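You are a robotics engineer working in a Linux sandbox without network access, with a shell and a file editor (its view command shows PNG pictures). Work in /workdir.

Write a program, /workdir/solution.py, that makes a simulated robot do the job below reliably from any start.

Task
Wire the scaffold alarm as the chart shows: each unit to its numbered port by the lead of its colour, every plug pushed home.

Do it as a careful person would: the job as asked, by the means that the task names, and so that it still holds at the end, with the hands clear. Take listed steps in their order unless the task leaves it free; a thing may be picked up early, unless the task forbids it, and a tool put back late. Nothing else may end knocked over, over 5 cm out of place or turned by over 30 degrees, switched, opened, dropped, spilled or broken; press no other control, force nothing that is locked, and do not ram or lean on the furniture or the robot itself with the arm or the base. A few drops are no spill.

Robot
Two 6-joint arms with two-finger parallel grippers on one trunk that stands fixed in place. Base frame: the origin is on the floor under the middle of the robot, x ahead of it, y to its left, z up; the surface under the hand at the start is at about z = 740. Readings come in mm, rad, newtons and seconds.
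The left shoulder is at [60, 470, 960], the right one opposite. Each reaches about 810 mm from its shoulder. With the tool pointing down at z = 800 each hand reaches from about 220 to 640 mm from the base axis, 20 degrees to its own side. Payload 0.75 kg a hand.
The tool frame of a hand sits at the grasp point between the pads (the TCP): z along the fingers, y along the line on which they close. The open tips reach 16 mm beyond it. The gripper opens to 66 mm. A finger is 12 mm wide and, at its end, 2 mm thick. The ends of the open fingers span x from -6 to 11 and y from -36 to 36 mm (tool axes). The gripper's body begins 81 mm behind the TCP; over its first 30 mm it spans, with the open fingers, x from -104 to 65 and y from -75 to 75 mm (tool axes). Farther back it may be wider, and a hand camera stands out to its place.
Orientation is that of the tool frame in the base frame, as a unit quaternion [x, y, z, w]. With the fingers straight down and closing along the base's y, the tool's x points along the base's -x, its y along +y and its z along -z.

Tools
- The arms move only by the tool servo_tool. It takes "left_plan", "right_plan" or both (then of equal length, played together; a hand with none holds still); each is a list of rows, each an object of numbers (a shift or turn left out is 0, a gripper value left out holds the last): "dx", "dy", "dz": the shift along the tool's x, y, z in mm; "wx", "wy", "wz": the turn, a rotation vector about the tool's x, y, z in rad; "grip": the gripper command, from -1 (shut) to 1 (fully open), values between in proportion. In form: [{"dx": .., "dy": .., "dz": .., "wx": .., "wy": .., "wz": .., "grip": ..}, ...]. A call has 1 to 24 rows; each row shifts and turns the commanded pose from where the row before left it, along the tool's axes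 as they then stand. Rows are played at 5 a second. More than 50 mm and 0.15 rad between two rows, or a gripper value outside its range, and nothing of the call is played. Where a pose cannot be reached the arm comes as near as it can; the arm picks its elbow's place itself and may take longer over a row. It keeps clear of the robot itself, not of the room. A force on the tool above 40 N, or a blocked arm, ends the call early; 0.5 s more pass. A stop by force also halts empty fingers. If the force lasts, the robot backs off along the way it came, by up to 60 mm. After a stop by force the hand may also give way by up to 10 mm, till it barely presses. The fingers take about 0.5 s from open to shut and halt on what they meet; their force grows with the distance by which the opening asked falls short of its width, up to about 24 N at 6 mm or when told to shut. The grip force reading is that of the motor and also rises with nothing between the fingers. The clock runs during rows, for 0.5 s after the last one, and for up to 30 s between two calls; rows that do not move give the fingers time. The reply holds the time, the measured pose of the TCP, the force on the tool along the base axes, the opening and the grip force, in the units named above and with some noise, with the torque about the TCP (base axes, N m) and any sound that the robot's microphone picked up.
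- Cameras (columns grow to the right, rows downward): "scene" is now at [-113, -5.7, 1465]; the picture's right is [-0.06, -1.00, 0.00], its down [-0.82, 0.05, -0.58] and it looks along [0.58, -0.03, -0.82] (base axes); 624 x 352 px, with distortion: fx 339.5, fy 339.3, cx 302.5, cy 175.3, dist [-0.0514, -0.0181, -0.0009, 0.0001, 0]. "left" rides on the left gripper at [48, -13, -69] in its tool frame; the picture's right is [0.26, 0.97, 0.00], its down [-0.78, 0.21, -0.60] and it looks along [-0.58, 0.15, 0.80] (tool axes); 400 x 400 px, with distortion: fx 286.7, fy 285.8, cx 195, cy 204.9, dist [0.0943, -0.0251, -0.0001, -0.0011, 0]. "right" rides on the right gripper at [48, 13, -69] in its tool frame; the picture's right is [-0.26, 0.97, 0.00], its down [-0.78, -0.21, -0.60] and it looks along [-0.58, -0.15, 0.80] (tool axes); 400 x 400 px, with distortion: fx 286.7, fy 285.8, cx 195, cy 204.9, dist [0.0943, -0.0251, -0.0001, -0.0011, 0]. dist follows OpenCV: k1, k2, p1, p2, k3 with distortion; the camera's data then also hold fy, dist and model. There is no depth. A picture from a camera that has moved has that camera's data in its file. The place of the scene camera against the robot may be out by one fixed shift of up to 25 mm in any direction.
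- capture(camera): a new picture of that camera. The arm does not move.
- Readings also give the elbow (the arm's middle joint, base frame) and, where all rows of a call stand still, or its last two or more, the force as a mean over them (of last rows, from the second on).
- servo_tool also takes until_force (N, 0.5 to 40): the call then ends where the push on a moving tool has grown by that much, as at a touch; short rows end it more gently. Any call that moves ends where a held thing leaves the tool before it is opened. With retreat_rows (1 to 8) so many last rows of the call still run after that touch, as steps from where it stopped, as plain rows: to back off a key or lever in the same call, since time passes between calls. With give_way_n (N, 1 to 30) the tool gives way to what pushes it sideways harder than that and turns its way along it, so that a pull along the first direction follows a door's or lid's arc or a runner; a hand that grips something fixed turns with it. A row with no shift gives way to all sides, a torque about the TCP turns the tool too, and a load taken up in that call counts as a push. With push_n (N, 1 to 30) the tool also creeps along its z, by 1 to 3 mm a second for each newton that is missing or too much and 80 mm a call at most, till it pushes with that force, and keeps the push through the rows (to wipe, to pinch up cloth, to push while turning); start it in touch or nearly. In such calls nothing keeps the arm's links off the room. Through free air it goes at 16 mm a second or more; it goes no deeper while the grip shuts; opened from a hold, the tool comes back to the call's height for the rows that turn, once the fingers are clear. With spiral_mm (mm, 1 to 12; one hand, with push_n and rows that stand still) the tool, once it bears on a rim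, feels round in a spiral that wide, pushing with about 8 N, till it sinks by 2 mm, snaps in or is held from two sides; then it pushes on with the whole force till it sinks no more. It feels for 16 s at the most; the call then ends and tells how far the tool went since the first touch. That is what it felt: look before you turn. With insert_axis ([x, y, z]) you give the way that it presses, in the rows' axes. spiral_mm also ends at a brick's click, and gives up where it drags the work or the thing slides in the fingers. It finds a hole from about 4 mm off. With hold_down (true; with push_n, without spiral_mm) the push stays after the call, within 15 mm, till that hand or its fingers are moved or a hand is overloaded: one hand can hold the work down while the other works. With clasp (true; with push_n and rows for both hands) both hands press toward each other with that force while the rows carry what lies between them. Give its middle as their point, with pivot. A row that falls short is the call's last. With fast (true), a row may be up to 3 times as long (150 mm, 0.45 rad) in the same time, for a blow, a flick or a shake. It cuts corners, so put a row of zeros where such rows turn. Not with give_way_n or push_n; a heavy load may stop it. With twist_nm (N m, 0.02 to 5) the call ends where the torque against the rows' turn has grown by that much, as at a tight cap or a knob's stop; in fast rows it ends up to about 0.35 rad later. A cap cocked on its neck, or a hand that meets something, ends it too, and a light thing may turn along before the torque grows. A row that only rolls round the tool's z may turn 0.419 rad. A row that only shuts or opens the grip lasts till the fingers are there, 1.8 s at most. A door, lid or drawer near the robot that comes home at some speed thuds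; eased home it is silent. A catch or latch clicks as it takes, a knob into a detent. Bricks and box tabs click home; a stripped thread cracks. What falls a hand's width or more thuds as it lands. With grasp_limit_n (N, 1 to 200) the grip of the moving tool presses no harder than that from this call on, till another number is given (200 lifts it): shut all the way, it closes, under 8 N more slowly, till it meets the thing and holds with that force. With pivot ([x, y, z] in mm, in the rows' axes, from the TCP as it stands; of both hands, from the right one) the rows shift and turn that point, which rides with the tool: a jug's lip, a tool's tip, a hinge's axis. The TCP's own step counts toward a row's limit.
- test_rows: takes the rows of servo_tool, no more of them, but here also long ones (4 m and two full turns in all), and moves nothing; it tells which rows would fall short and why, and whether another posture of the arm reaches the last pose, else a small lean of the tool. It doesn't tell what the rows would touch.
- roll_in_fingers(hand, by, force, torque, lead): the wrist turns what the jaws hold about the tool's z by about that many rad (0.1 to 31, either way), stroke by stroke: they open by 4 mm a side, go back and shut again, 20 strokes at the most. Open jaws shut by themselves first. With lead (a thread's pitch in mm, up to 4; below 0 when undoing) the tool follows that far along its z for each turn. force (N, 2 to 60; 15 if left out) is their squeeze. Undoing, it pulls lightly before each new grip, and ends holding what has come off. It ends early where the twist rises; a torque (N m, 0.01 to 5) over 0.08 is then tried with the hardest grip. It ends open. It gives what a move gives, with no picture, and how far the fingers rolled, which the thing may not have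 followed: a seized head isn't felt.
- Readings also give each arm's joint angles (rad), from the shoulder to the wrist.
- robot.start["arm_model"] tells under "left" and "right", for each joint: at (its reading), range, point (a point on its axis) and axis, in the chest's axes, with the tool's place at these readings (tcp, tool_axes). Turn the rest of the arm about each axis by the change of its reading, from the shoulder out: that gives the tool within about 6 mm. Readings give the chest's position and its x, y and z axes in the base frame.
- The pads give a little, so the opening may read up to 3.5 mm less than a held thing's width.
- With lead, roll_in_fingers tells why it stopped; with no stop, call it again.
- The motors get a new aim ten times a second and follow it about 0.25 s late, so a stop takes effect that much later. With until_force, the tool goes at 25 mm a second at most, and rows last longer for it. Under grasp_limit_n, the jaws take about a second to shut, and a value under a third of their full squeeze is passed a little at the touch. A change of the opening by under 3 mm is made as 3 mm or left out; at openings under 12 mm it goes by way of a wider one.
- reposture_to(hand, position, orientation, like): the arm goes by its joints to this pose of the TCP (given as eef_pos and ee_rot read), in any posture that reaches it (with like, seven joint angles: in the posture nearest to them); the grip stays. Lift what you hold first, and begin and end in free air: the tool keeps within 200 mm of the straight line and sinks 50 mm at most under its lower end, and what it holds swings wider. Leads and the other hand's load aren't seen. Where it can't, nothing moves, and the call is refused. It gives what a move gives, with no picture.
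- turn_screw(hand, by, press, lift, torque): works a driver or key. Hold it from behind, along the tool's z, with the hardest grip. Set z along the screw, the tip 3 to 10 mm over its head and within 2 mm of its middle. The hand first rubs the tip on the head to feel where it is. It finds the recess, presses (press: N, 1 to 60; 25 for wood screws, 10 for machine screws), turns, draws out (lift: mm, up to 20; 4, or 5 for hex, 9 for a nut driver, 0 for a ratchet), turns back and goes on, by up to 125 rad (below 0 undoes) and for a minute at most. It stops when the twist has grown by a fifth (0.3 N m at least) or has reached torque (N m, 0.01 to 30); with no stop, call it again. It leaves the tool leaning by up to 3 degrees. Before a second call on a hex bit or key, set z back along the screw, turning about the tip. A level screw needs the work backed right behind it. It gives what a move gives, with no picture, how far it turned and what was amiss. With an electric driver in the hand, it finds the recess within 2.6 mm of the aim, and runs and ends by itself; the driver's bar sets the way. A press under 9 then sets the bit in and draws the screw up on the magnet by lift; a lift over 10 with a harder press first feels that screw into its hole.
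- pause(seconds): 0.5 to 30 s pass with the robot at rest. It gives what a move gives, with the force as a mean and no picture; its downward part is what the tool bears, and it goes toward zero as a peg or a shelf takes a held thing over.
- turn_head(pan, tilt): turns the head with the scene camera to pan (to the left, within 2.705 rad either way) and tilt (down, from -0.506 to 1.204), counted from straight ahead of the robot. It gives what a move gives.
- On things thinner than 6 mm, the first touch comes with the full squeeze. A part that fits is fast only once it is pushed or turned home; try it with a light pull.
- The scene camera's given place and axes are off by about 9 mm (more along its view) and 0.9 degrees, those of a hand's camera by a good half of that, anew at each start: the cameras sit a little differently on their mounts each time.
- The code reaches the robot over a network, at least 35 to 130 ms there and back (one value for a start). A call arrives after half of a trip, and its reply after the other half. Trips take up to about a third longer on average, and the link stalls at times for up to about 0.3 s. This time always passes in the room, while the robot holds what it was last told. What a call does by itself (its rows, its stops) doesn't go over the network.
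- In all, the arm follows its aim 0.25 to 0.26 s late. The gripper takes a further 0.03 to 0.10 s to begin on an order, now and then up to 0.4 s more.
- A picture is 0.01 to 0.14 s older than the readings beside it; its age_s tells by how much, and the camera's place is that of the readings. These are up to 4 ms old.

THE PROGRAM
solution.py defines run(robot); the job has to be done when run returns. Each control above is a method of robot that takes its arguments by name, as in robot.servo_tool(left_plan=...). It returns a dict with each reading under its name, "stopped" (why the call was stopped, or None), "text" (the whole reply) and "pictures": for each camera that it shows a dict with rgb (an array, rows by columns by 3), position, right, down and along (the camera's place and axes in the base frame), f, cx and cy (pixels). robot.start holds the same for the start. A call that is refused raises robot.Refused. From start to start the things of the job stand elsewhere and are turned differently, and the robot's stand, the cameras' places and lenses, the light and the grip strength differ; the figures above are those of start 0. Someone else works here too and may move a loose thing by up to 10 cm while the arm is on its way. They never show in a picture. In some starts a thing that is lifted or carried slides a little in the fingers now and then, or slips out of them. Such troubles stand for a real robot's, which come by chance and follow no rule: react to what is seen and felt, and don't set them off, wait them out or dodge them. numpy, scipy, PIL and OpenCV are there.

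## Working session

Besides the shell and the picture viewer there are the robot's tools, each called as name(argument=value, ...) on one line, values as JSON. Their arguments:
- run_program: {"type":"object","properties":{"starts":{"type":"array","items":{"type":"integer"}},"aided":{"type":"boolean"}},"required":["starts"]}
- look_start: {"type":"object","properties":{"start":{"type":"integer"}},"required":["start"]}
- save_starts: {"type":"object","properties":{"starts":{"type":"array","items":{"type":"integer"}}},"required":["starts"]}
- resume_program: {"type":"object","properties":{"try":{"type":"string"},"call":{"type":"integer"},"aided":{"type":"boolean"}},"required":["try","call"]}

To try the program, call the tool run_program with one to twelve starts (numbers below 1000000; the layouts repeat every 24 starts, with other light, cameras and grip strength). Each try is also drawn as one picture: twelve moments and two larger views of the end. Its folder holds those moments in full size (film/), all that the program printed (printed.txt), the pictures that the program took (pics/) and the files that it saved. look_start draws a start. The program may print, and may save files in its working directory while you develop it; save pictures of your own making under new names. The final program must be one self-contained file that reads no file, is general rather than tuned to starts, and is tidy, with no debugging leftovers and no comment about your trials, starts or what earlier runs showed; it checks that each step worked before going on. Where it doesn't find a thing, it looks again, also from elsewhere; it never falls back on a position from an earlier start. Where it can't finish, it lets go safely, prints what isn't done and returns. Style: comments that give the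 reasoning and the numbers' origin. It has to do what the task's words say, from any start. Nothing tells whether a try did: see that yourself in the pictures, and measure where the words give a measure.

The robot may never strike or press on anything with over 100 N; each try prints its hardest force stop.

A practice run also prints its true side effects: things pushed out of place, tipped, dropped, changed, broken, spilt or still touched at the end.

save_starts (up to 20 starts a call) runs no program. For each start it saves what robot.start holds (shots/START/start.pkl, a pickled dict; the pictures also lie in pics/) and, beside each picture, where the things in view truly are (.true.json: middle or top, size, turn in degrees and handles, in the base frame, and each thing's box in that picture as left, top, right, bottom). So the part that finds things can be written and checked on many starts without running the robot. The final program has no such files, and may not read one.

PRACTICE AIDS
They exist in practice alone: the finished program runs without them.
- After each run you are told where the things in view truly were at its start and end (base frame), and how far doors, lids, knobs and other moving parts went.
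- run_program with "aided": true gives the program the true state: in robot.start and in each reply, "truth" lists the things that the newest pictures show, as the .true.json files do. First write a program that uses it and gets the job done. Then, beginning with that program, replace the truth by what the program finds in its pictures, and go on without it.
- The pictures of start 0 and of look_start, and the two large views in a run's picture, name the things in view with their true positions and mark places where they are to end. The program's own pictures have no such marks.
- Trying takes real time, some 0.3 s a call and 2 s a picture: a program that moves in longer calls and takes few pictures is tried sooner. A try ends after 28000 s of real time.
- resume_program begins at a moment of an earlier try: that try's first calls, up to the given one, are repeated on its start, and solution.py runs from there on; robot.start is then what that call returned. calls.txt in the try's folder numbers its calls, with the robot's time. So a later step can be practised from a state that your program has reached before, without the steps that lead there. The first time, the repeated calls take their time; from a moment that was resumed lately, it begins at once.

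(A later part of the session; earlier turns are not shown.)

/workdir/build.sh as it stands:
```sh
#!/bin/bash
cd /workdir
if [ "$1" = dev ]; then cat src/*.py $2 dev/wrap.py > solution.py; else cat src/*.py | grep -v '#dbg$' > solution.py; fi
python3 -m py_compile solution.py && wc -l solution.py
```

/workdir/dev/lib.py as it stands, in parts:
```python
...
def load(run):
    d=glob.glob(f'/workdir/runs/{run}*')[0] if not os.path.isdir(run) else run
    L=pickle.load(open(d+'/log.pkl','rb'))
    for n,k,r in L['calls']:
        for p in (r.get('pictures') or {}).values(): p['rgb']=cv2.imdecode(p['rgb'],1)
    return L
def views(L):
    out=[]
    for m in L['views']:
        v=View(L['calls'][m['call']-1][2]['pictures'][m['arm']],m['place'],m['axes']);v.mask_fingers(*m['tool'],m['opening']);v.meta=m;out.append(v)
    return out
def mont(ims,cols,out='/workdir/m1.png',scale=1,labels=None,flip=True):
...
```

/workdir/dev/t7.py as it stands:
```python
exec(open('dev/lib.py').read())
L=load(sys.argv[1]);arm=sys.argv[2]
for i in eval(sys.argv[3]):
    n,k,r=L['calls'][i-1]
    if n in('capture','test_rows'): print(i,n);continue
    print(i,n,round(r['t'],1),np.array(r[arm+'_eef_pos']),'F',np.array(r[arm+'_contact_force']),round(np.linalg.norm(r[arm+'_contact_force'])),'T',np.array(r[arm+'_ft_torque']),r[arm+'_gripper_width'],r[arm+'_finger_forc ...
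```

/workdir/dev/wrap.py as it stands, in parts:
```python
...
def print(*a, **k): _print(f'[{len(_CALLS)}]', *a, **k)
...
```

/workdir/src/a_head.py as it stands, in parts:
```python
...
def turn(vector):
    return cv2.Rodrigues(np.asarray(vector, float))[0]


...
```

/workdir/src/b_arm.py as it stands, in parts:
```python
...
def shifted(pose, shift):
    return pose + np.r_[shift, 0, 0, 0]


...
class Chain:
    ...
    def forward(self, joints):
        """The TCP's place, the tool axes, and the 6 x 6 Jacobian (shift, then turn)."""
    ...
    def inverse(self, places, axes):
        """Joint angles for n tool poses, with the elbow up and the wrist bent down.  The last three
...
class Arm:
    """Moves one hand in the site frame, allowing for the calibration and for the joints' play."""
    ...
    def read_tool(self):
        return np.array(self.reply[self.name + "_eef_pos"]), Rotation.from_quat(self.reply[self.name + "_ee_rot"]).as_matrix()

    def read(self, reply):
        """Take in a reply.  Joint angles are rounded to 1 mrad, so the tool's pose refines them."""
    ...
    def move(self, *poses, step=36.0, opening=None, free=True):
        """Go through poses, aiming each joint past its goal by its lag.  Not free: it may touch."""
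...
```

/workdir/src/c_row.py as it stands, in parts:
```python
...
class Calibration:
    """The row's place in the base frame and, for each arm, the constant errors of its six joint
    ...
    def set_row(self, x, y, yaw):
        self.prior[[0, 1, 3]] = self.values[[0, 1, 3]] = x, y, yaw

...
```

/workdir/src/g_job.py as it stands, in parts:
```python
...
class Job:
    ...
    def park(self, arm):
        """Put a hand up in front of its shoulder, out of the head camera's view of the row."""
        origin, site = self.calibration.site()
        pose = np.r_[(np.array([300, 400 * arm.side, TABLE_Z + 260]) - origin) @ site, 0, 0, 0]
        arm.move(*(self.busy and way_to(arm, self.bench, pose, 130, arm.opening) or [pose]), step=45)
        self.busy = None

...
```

```bash
cd /workdir
cat > dev/t8.py <<'E'
exec(open('dev/lib.py').read())
def lagdata(L):
    class Rb: start=L['start']
    cal=Calibration(740);out={}
    for idx in (0,1):
        a=Arm(Rb,idx,cal);p,R=a.read_tool();rows=[];last=a.joints.copy();lastaim=a.joints.copy()
        for i,(n,k,r) in enumerate(L['calls']):
            if n=='servo_tool' and a.name+'_plan' in k:
                A=[]
                for row in k[a.name+'_plan']:
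                    p=p+R@np.array([row.get(x,0) for x in('dx','dy','dz')]);R=R@turn([row.get(x,0) for x in('wx','wy','wz')]);A.append((p,R))
                aims=a.chain.inverse(np.array([x[0] for x in A]),np.array([x[1] for x in A]))
                a.read(r)
                if r['stopped']: p,R=a.read_tool()
                else:
                    J=a.chain.forward(a.joints)[2]
                    w=np.r_[r[a.name+'_contact_force'],np.array(r[a.name+'_ft_torque'])*1000]
                    rows.append(dict(i=i+1,q=a.joints.copy(),aim=aims[-1],aims=aims,dq=a.joints-last,daim=aims[-1]-lastaim,tau=-w@J/1000,n=len(A),op=a.opening,J=J))
                last=a.joints.copy();lastaim=aims[-1]
        out[a.name]=rows
    return out
if __name__=='__main__':
    L=load(sys.argv[1]);D=lagdata(L)
    for r in D[sys.argv[2]]:
        if r['i'] in eval(sys.argv[3]): print(r['i'],r['n'],'q',r['q'].round(2),'dq',(r['dq']*1e3).round().astype(int),'lag',((r['q']-r['aim'])*1e3).round().astype(int),'tau',r['tau'])
E
python3 dev/t8.py 011 left "list(range(228,262))+list(range(326,356))"
```

```text
233 24 q [ 1.07  0.95  0.9  -0.15  1.6   2.67] dq [  801  1297 -1196  -170   217  2419] lag [  1   1 -12  -7  13  -3] tau [ 1.12 -2.28 -4.97  0.13 -3.68 -0.02]
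234 1 q [ 1.07  0.96  0.9  -0.15  1.59  2.67] dq [ 0  1  0  0 -2  0] lag [  1  -1 -14  -8  15  -3] tau [ 0.56 -0.91 -3.02  0.06 -2.63  0.02]
236 4 q [ 1.04  0.96  1.03 -0.15  1.48  2.66] dq [ -30    3  129    5 -116  -15] lag [  2  40 -27  -6  15   7] tau [-0.37  1.2   4.57  0.23  3.49 -0.03]
237 2 q [ 1.04  0.96  1.05 -0.15  1.44  2.65] dq [ -2  -2  27   2 -37  -8] lag [  2  36 -14  -5   5   2] tau [-0.78  0.87  4.75  0.04  3.76 -0.  ]
238 2 q [ 1.04  0.97  1.02 -0.15  1.44  2.65] dq [ -1  14 -34   2  -2   6] lag [  1   3 -11  -4  10  -2] tau [ 0.37 -1.13 -3.62 -0.15 -2.85  0.03]
239 2 q [ 1.04  0.97  1.02 -0.15  1.44  2.66] dq [ 1  0  0 -2 -3  1] lag [  0  18 -10  -4   1   1] tau [-0.32  2.63  4.22  0.14  2.45 -0.01]
240 3 q [ 1.04  0.97  1.02 -0.15  1.44  2.66] dq [0 0 0 0 0 0] lag [  1  18 -10  -4   1   1] tau [-0.67  2.57  3.79 -0.05  2.06 -0.05]
241 5 q [ 1.04  0.89  1.02 -0.15  1.52  2.65] dq [  1 -75   0   0  82  -9] lag [ 1 32 12 -6 -8  9] tau [ 0.3  -1.47 -0.09  0.08  0.83 -0.02]
242 6 q [ 1.06  0.95  0.92 -0.14  1.59  2.64] dq [  16   60 -106    9   71   -7] lag [-2 -4  0 -3  9 -2] tau [ 1.01 -2.02 -4.76  0.19 -3.72 -0.01]
244 4 q [ 1.04  0.94  1.01 -0.14  1.49  2.65] dq [ -20  -12   96   -7 -100   13] lag [  0  47 -33   0  18  -7] tau [-0.72  1.28  4.72 -0.05  3.63  0.01]
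245 4 q [ 1.04  0.95  1.05 -0.14  1.45  2.67] dq [  6  10  36   3 -40  18] lag [  0  -3 -20  -5  11   3] tau [0.05 2.59 2.1  0.3  0.45 0.06]
246 3 q [ 1.04  0.97  1.03 -0.14  1.44  2.66] dq [ -3  21 -15   0  -6 -10] lag [  3   3 -13   2  16   3] tau [ 0.3  -1.83 -4.63 -0.3  -3.41 -0.03]
247 2 q [ 1.04  0.98  1.03 -0.15  1.43  2.67] dq [ -3   2   3  -5 -11   5] lag [  0   0 -29  -2  16  -1] tau [-0.17  1.55  1.03  0.01  0.16  0.04]
248 3 q [ 1.04  0.98  1.04 -0.14  1.42  2.67] dq [ 1  4  5  4 -8  0] lag [ -4  -1 -23  -5  13  -1] tau [-0.41  2.01  2.    0.09  0.69  0.02]
249 2 q [ 1.04  0.98  1.04 -0.14  1.42  2.67] dq [ 0  5  2  1 -3  0] lag [ -4   0 -20  -3  14  -2] tau [ 0.51  0.24 -0.68  0.22 -0.83  0.02]
250 3 q [ 1.04  0.98  1.04 -0.15  1.42  2.67] dq [ 2  0  0 -3  0  4] lag [ -2   1 -20  -6  13   2] tau [ 0.36  2.7   1.38  0.28 -0.2   0.  ]
252 24 q [ 0.89  0.77  1.29 -0.33  0.89  1.1 ] dq [ -149  -215   253  -187  -534 -1568] lag [  2  40 -17  -2   9  10] tau [-0.97 -0.02  3.73  0.15  2.71  0.01]
253 5 q [ 0.88  0.79  1.31 -0.33  0.84  1.07] dq [ -7  25  14  -1 -49 -31] lag [  1 -10 -11   7  10  -5] tau [-0.26  2.4   2.07  0.19  0.58  0.02]
255 4 q [ 0.87  0.83  1.27 -0.33  0.86  1.04] dq [-13  34 -40   5  26 -25] lag [ 4 -8  9 -2 -1  5] tau [ 0.29 -1.92 -4.79 -0.39 -2.77  0.  ]
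256 4 q [ 0.86  0.84  1.22 -0.32  0.88  1.03] dq [-10  16 -48   5  19 -19] lag [ 5 -7  2 -3 10  3] tau [ 0.56 -1.42 -4.35 -0.26 -2.74  0.03]
257 3 q [ 0.85  0.86  1.19 -0.31  0.88  1.01] dq [ -7  15 -29  16  -1 -12] lag [ 5  0 -9  8 21  0] tau [-0.46 -1.55 -4.89 -0.61 -3.1  -0.04]
258 1 q [ 0.85  0.87  1.17 -0.3   0.89  1.01] dq [  1  11 -18   9   8  -8] lag [12  2 -9 13 23  1] tau [-1.21 -1.27 -5.53 -0.86 -3.79 -0.05]
259 1 q [ 0.85  0.87  1.17 -0.29  0.89  1.  ] dq [ 0  3 -5  5  4 -8] lag [23  2 -3 20 25 -2] tau [-3.32 -1.72 -7.28 -1.53 -4.77 -0.01]
260 1 q [ 0.85  0.87  1.17 -0.29  0.89  1.  ] dq [-1  1 -2  3  0  0] lag [35  3  3 27 25  0] tau [-4.98 -2.13 -6.89 -1.9  -4.4   0.02]
331 23 q [ 0.71  0.55  1.69  0.34  0.6  -1.18] dq [  434   918  -407   312  -777 -1430] lag [  0 -11   4  -4   3   7] tau [-0.51  0.   -3.1   0.18 -1.69  0.  ]
333 4 q [ 0.75  0.62  1.64  0.32  0.56 -1.11] dq [ 33  75 -45 -20 -47  72] lag [ -2 -13   8  -1  10  -2] tau [-0.13 -0.59 -3.57  0.21 -2.09 -0.  ]
334 4 q [ 0.75  0.66  1.64  0.34  0.53 -1.12] dq [  2  34  -3  12 -30 -11] lag [  0 -12   6 -14  12  12] tau [-0.44 -0.6  -3.46  0.18 -2.04 -0.  ]
335 3 q [ 0.75  0.67  1.64  0.36  0.5  -1.14] dq [  0  16  -1  26 -28 -21] lag [  4 -15   5  -4   1   7] tau [ 0.28  0.67 -1.11  0.08 -0.67 -0.04]
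336 3 q [ 0.75  0.69  1.64  0.36  0.5  -1.14] dq [ 0 15 -1 -7  2 -3] lag [  4 -11   3  -6   0  10] tau [-0.39  0.62 -1.35 -0.01 -0.95 -0.03]
337 2 q [ 0.75  0.7   1.64  0.37  0.49 -1.15] dq [ -1   6   0   9  -5 -11] lag [  3 -11  -8  -6   6   3] tau [ 0.07  3.06  1.96 -0.07  0.43  0.06]
338 2 q [ 0.75  0.7   1.64  0.37  0.49 -1.15] dq [-1  0  0  5  0  0] lag [  2 -16  -8  -4  10   0] tau [ 0.17  3.16  1.23 -0.01 -0.07  0.06]
339 3 q [ 0.75  0.7   1.64  0.36  0.49 -1.14] dq [ 1  2  0 -7  0 18] lag [  3 -14  -8 -11  10  18] tau [-0.08  2.7   0.03 -0.11 -0.47 -0.05]
341 24 q [ 0.79  0.61  1.6  -0.35  0.71  0.98] dq [  41  -85  -33 -709  211 2115] lag [  0 -13  10   1  -3  -3] tau [ 0.68 -0.56 -2.32 -0.1  -1.34 -0.02]
342 4 q [ 0.79  0.65  1.59 -0.36  0.69  1.03] dq [  0  36  -8 -16 -19  46] lag [  0 -15 -11   9  11 -13] tau [ 0.55  1.98  1.98  0.28  0.49 -0.04]
344 4 q [ 0.77  0.68  1.55 -0.35  0.7   1.01] dq [-19  30 -45  10  14 -14] lag [ 4 -9  2  4  8  2] tau [ 0.29 -0.85 -3.73 -0.25 -2.03  0.05]
345 3 q [ 0.76  0.69  1.52 -0.35  0.71  0.99] dq [-10  14 -28   5   7 -26] lag [ 3 -2 -7  5 12 -4] tau [ 0.57 -1.23 -4.11 -0.25 -2.19  0.01]
346 2 q [ 0.75  0.69  1.52 -0.34  0.7   0.98] dq [-6  0 -3  3 -3 -8] lag [ 2 -1 -1  5  9 -3] tau [ 0.27 -0.96 -3.92 -0.28 -2.33  0.03]
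347 1 q [ 0.75  0.69  1.51 -0.34  0.71  0.97] dq [ -5   2 -11   7   5 -10] lag [ 3 -7  4  7  8 -2] tau [-0.08 -0.69 -4.87 -0.4  -2.78 -0.01]
348 1 q [ 0.75  0.7   1.5  -0.33  0.71  0.96] dq [-2  2 -4  2  1 -4] lag [11 -7 10 10  8 -1] tau [-1.1  -1.17 -5.86 -0.82 -3.32 -0.03]
349 1 q [ 0.74  0.7   1.5  -0.33  0.72  0.96] dq [-1  4 -9  1  7 -1] lag [20 -2  9 14 16  1] tau [-2.85 -1.52 -7.54 -1.33 -4.07  0.04]
350 1 q [ 0.74  0.7   1.49 -0.32  0.72  0.95] dq [ -2   0  -2   7   0 -10] lag [29 -1 15 24 17 -7] tau [-3.91 -2.77 -8.17 -1.65 -4.3   0.02]
351 1 q [ 0.74  0.7   1.49 -0.32  0.72  0.94] dq [-4  1 -3  9 -1 -9] lag [ 36   0  20  36  17 -14] tau [ -5.45  -4.02 -10.12  -2.21  -4.84   0.04]
352 1 q [ 0.74  0.7   1.49 -0.31  0.72  0.95] dq [-2  3 -5  1  1  4] lag [45  3 23 40 18 -7] tau [-5.93 -4.54 -8.7  -2.48 -4.06 -0.08]
353 1 q [ 0.73  0.71  1.48 -0.31  0.72  0.94] dq [ -4   5 -10   3   3  -9] lag [ 51   9  20  45  22 -13] tau [ -7.92  -5.5  -11.75  -2.93  -5.34   0.12]
355 11 q [ 0.82  0.66  1.68 -0.43  0.59  1.15] dq [  86  -54  211 -124 -135  214] lag [ -1 -17   8 -11  -3  11] tau [ 0.62  0.75 -1.33 -0.03 -1.2  -0.03]
```

```bash
cd /workdir && cat > dev/t9.py <<'E'
exec(open('dev/lib.py').read())
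L=load(sys.argv[1]);V=views(L)
H=[v for v in V if v.meta['opening']<14]
print(len(H),[v.meta['call'] for v in H])
sel=[v for v in H if v.meta['call'] in eval(sys.argv[2])]
mont([v.rgb[130:330,100:300] for v in sel],6,scale=1.5,labels=[v.meta['call'] for v in sel])
E
python3 dev/t9.py 011 "list(range(55,160))+list(range(335,435))+list(range(548,570))"
```

```text
72 [59, 62, 74, 89, 91, 103, 117, 120, 131, 147, 150, 157, 159, 170, 183, 186, 198, 213, 216, 228, 251, 254, 261, 263, 274, 302, 305, 312, 314, 326, 340, 343, 376, 378, 410, 412, 419, 421, 453, 456, 463, 465, 472, 474, 481, 483, 495, 522, 525, 537, 551, 554, 561, 563, 570, 572, 579, 581, 594, 609, 612, 619, 621, 632, 656, 659, 666, 668, 679, 694, 697, 707]
```

View /workdir/m1.png

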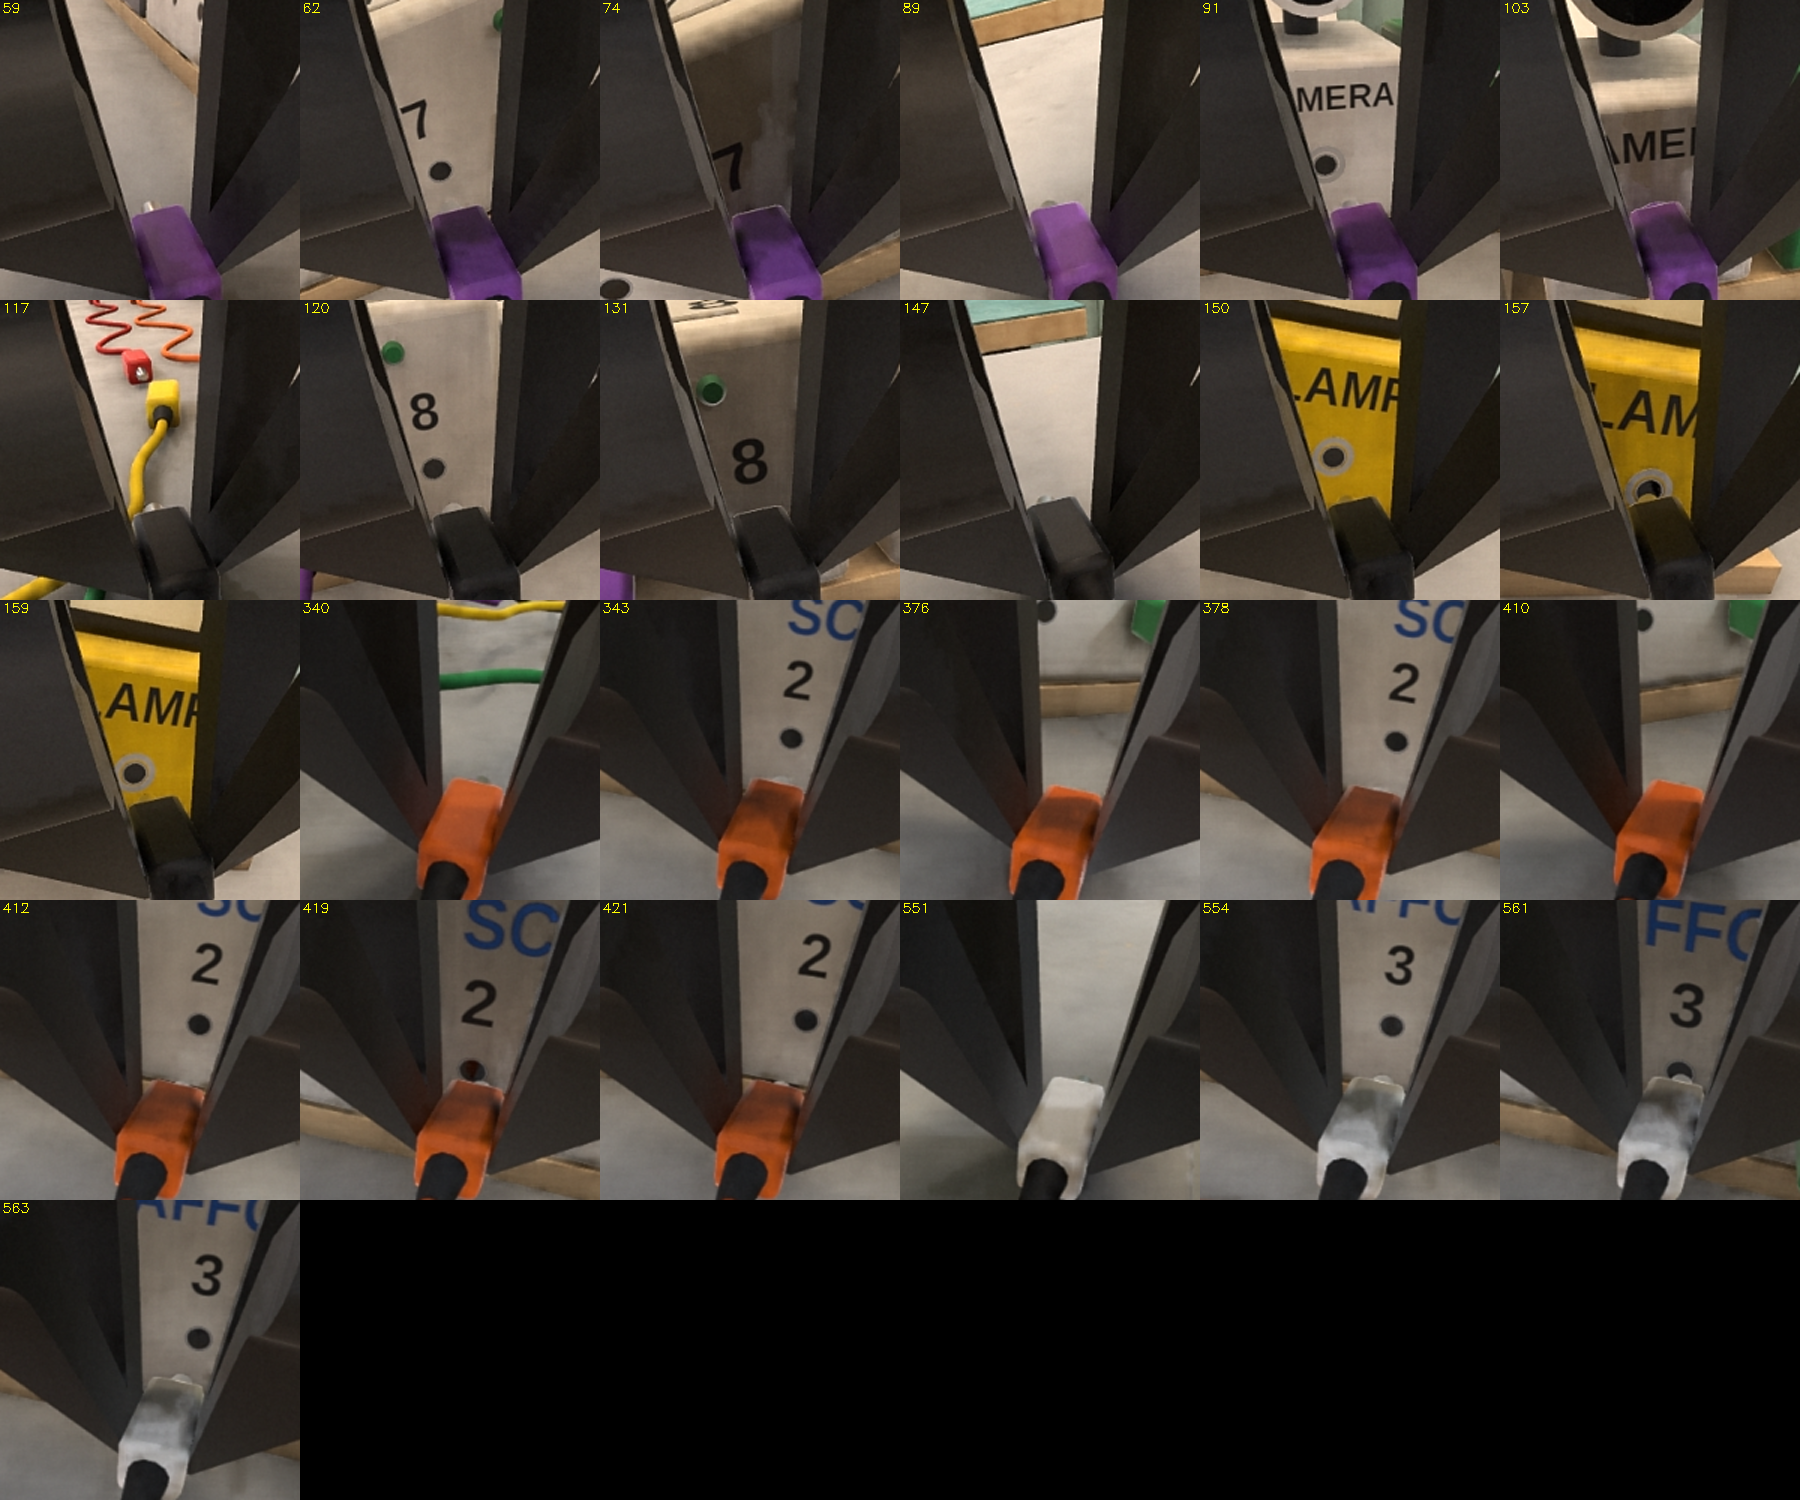

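```bash
cd /workdir && python3 - <<'E'
import sys;sys.argv=['x']
exec(open('dev/lib.py').read())
L=load('011')
import re
for i,(n,k,r) in enumerate(L['calls']):
    m=re.findall(r'heard[^\n]*',r.get('text',''))
    if m: print(i+1,m,end='; ')
print(L['calls'][353][2]['text']); print(L['calls'][352][2].keys())
E
cat > dev/e8.py <<'E'

def run(robot):
    job=Job(robot);job.calibration.set_row(500,50,0);a=job.arms[0]
    job.park(job.arms[1]);job.park(a)
    P=np.array([-160,18,120,0,0.38,0.])
    a.move(shifted(P,-40*X));a.move(shifted(P,-20*X),step=8);a.move(P,step=8)
    def step(d,w=0,n=1,still=0):
        R=a.read_tool()[1];s=(np.array(d,float)@R/n).tolist()
        rows=[dict(dx=s[0],dy=s[1],dz=s[2]) for _ in range(n)]
        if w: rows+=[dict(wz=w),dict(wz=-w)]
        rows+=[dict(dx=0.0)]*still
        q=a.joints.copy();p=a.read_tool()[0]
        a.read(robot.servo_tool(left_plan=rows))
        print(d,w,n,still,'dp',(a.read_tool()[0]-p).round(1),'dq',((a.joints-q)*1e3).round(1),'F',np.array(a.reply['left_contact_force']))
    for i in range(16): step([0.4,0,0])
    for i in range(12): step([0.4,0,0],still=3)
    for i in range(12): step([0.4,0,0],w=0.04)
    for i in range(10): step([3,0,0])
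    for i in range(10): step([3,0,0],n=4)
    for i in range(14): step([-1,0,0])
    for i in range(14): step([0,0,-1])
    for i in range(18): step([0,0,1])
    for i in range(5): step([0,0,0],w=0.04)
E
./build.sh dev dev/e8.py
```

```text
71 ['heard: snap']; 100 ['heard: snap']; 128 ['heard: snap']; 167 ['heard: snap']; 195 ['heard: snap']; 225 ['heard: snap']; 271 ['heard: snap']; 323 ['heard: snap']; 353 ['heard: snap']; 355 ['heard: pop']; 492 ['heard: snap']; 534 ['heard: snap']; 591 ['heard: snap']; 629 ['heard: snap']; 676 ['heard: snap']; 704 ['heard: snap']; t: 494.8
left_eef_pos: [486.0, 141.3, 787.0]
left_ee_rot: [0.0, 0.987, -0.008, 0.162]
left_contact_force: [-0.2, 0.8, 2.4]
left_ft_torque: [-0.12, -0.2, -0.03]
left_gripper_width: 12.0
left_finger_force: 28.3
left_joint angles: [0.733, 0.712, 0.0, 1.47, -0.309, 0.728, 0.941]
left_elbow: [239.0, 309.1, 1148.2]
right_eef_pos: [289.7, -405.6, 1012.9]
right_ee_rot: [0.008, 1.0, 0.005, -0.018]
right_contact_force: [-0.8, -0.4, -0.7]
right_ft_torque: [0.13, -0.17, -0.01]
right_gripper_width: 22.0
right_finger_force: 0.0
right_joint angles: [0.258, -0.363, 0.0, 2.098, 0.019, 1.44, 0.271]
right_elbow: [11.0, -483.1, 1262.0]
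left joints allow a turn about the tool's z of: [4.014, -2.094]
chest position: [-0.1, -0.1, 959.9]
chest axes: [[1.0, 0.0, 0.0002], [0.0, 1.0, 0.0], [-0.0002, 0.0, 1.0]]
head pan, tilt: [-0.002, 0.85]
stops so far: 1, the hardest at 40 N
stopped in row 1 (left hand): the force on the tool passed its limit at 40 N (the readings are from after the stop); the commanded pose is now the measured one
dict_keys(['stopped', 'text', 't', 'left_eef_pos', 'left_ee_rot', 'left_contact_force', 'left_ft_torque', 'left_gripper_width', 'left_finger_force', 'left_joint angles', 'left_elbow', 'right_eef_pos', 'right_ee_rot', 'right_contact_force', 'right_ft_torque', 'right_gripper_width', 'right_finger_force', 'right_joint angles', 'right_elbow', "left joints allow a turn about the tool's z of", 'chest position', 'chest axes', 'head pan, tilt', 'heard', 'pictures'])
1257 solution.py
```

run_program(starts=[39])

```text
start 39: the program ran to its end; ended at 124 s after 116 calls; force stops 0; side effects: none; picture: runs/012_start39/film.png
truly, at the start (base frame, mm): red lead middle [384.0, 318.0, 743.0]; red plug middle [385.0, 499.0, 746.0], turned -45.0 degrees; red plug middle [383.0, 136.0, 746.0], turned -42.0 degrees; white lead middle [264.0, 160.0, 743.0]; white plug middle [263.0, 341.0, 746.0], turned -40.0 degrees; white plug middle [268.0, -21.0, 746.0], turned -50.0 degrees; orange lead middle [425.0, 270.0, 743.0]; orange plug middle [430.0, 452.0, 746.0], turned -46.0 degrees; orange plug middle [421.0, 88.0, 746.0], turned -47.0 degrees; blue lead middle [307.0, 242.0, 744.0]; blue plug middle [342.0, 420.0, 746.0], turned -74.0 degrees; blue plug middle [279.0, 65.0, 747.0], turned -94.0 degrees; green lead middle [330.0, -119.0, 743.0]; green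 plug middle [333.0, 60.0, 746.0], turned -60.0 degrees; green plug middle [334.0, -298.0, 746.0], turned -52.0 degrees; purple lead middle [451.0, -196.0, 743.0]
truly, at the end (base frame, mm): red lead middle [384.0, 318.0, 743.0]; red plug middle [385.0, 499.0, 746.0], turned -45.0 degrees; red plug middle [383.0, 136.0, 746.0], turned -42.0 degrees; white lead middle [264.0, 160.0, 743.0]; white plug middle [263.0, 341.0, 746.0], turned -40.0 degrees; white plug middle [268.0, -21.0, 746.0], turned -50.0 degrees; orange lead middle [425.0, 270.0, 743.0]; orange plug middle [430.0, 452.0, 746.0], turned -46.0 degrees; orange plug middle [421.0, 88.0, 746.0], turned -47.0 degrees; blue lead middle [307.0, 242.0, 744.0]; blue plug middle [342.0, 420.0, 746.0], turned -74.0 degrees; blue plug middle [279.0, 65.0, 747.0], turned -94.0 degrees; green lead middle [330.0, -119.0, 743.0]; green plug middle [333.0, 60.0, 746.0], turned -60.0 degrees; green plug middle [334.0, -298.0, 746.0], turned -52.0 degrees; purple lead middle [451.0, -196.0, 743.0]
[91] [0, 0, -1] 0 1 0 dp [-0.2  0.8 -1.4] dq [-0.   0.3  4.5 -2.  -2.4  3.6] F [ 4.7 -5.9  1.5]
[92] [0, 0, -1] 0 1 0 dp [ 0.1 -0.2 -0.2] dq [-0.2  0.2  0.5 -0.1 -2.8  0.1] F [ 3.8 -5.3  1.9]
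[93] [0, 0, -1] 0 1 0 dp [ 0.1 -0.1 -0.3] dq [-0.1 -0.2  1.7 -0.8 -3.1  3.1] F [ 4.4 -5.7  2.1]
[94] [0, 0, 1] 0 1 0 dp [-0.3  0.2 -0.2] dq [ 0.2 -0.2  1.   0.1 -0.1  0.1] F [ 1.9 -3.3  2.4]
[95] [0, 0, 1] 0 1 0 dp [-0.1  0.1 -0.1] dq [ 0.4  0.1  0.2 -0.2  0.2  0.2] F [ 3.  -4.   0.8]
[96] [0, 0, 1] 0 1 0 dp [-0.2  0.6  0.1] dq [-0.4 -0.2  0.   0.2  3.2 -2.3] F [-2.   2.4 -0.6]
[97] [0, 0, 1] 0 1 0 dp [0. 0. 0.] dq [0. 0. 0. 0. 0. 0.] F [-1.5  2.6 -0.6]
[98] [0, 0, 1] 0 1 0 dp [-0.2  0.5  0. ] dq [ 0.1 -0.1 -0.1 -0.2  2.8 -0.1] F [-1.5  4.4 -1.4]
[99] [0, 0, 1] 0 1 0 dp [-0.5  0.5 -0.2] dq [ 0.3  0.4 -0.6  0.7  4.1 -1. ] F [-1.8  1.8 -1.6]
[100] [0, 0, 1] 0 1 0 dp [-0.1  0.2  0.1] dq [ 0.1 -0.1 -0.2  0.2  2.  -2.1] F [-3.5  4.5 -2.3]
[101] [0, 0, 1] 0 1 0 dp [-0.3  0.2  0.1] dq [-0.2 -0.4  0.   2.1  1.1 -1.9] F [-3.8  4.9 -2.3]
[102] [0, 0, 1] 0 1 0 dp [-0.6  0.  -0.1] dq [-0.2  0.5 -1.9  5.   4.1 -2.7] F [-3.4  5.5 -2.7]
[103] [0, 0, 1] 0 1 0 dp [0.  0.1 0.2] dq [-0.1 -0.2 -0.5  0.4  2.  -1.7] F [-3.7  5.  -2.7]
[104] [0, 0, 1] 0 1 0 dp [ 0.1 -0.1  0.3] dq [ 0.1 -0.4 -0.2 -0.4 -0.4 -0.4] F [-2.9  4.  -2.9]
[105] [0, 0, 1] 0 1 0 dp [-0.2  0.4  0.1] dq [-0.3  0.2 -1.4  1.9  3.4 -2. ] F [-4.4  5.1 -2.5]
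[106] [0, 0, 1] 0 1 0 dp [-0.1  0.3  0.3] dq [ 0.1 -0.4 -0.7  0.3  3.3 -0.1] F [-3.7  6.1 -2.8]
[107] [0, 0, 1] 0 1 0 dp [0.1 0.1 0.4] dq [-0.4  0.1 -2.   1.5  3.1 -2. ] F [-3.5  4.8 -3.4]
[108] [0, 0, 1] 0 1 0 dp [-0.1  0.2  0.3] dq [ 0.1 -0.8 -0.3  0.1  2.2 -0.9] F [-3.5  4.8 -3.5]
[109] [0, 0, 1] 0 1 0 dp [-0.1  0.4  0.3] dq [-0.5 -0.5 -0.2  1.7  2.3 -2. ] F [-1.7  3.1 -3.1]
[110] [0, 0, 1] 0 1 0 dp [ 0.  -0.3  0.9] dq [ 0.6  0.3 -3.8 -0.   5.1 -0.2] F [-2.8  4.9 -4.5]
[111] [0, 0, 1] 0 1 0 dp [ 0.1 -0.2  0.4] dq [ 0.  -0.5 -0.4  0.2 -0.3  0. ] F [-1.5  4.  -4. ]
[112] [0, 0, 0] 0.04 1 0 dp [ 0.4 -0.5  1. ] dq [-0.   0.5 -5.   1.1  4.6 -4. ] F [ 0.2 -1.7 -2.3]
[113] [0, 0, 0] 0.04 1 0 dp [-0.9 -0.4  0.4] dq [ 0.2 -1.6  0.4  5.2  0.5 -7.8] F [-2.3  1.8 -3. ]
[114] [0, 0, 0] 0.04 1 0 dp [0.5 0.1 0.3] dq [-0.8 -0.3 -0.4  0.2 -0.4 -1.7] F [-0.7  1.  -3.7]
[115] [0, 0, 0] 0.04 1 0 dp [0.6 0.2 0.8] dq [ 0.9  0.1 -1.5 -6.8  2.5  9.3] F [-0.1 -1.9 -2.8]
[116] [0, 0, 0] 0.04 1 0 dp [-1.  -0.4  0. ] dq [  0.2  -0.4  -0.5   6.4   1.8 -11.9] F [-0.5  0.9 -1.7]
[116] cpu 0 pics 0
```

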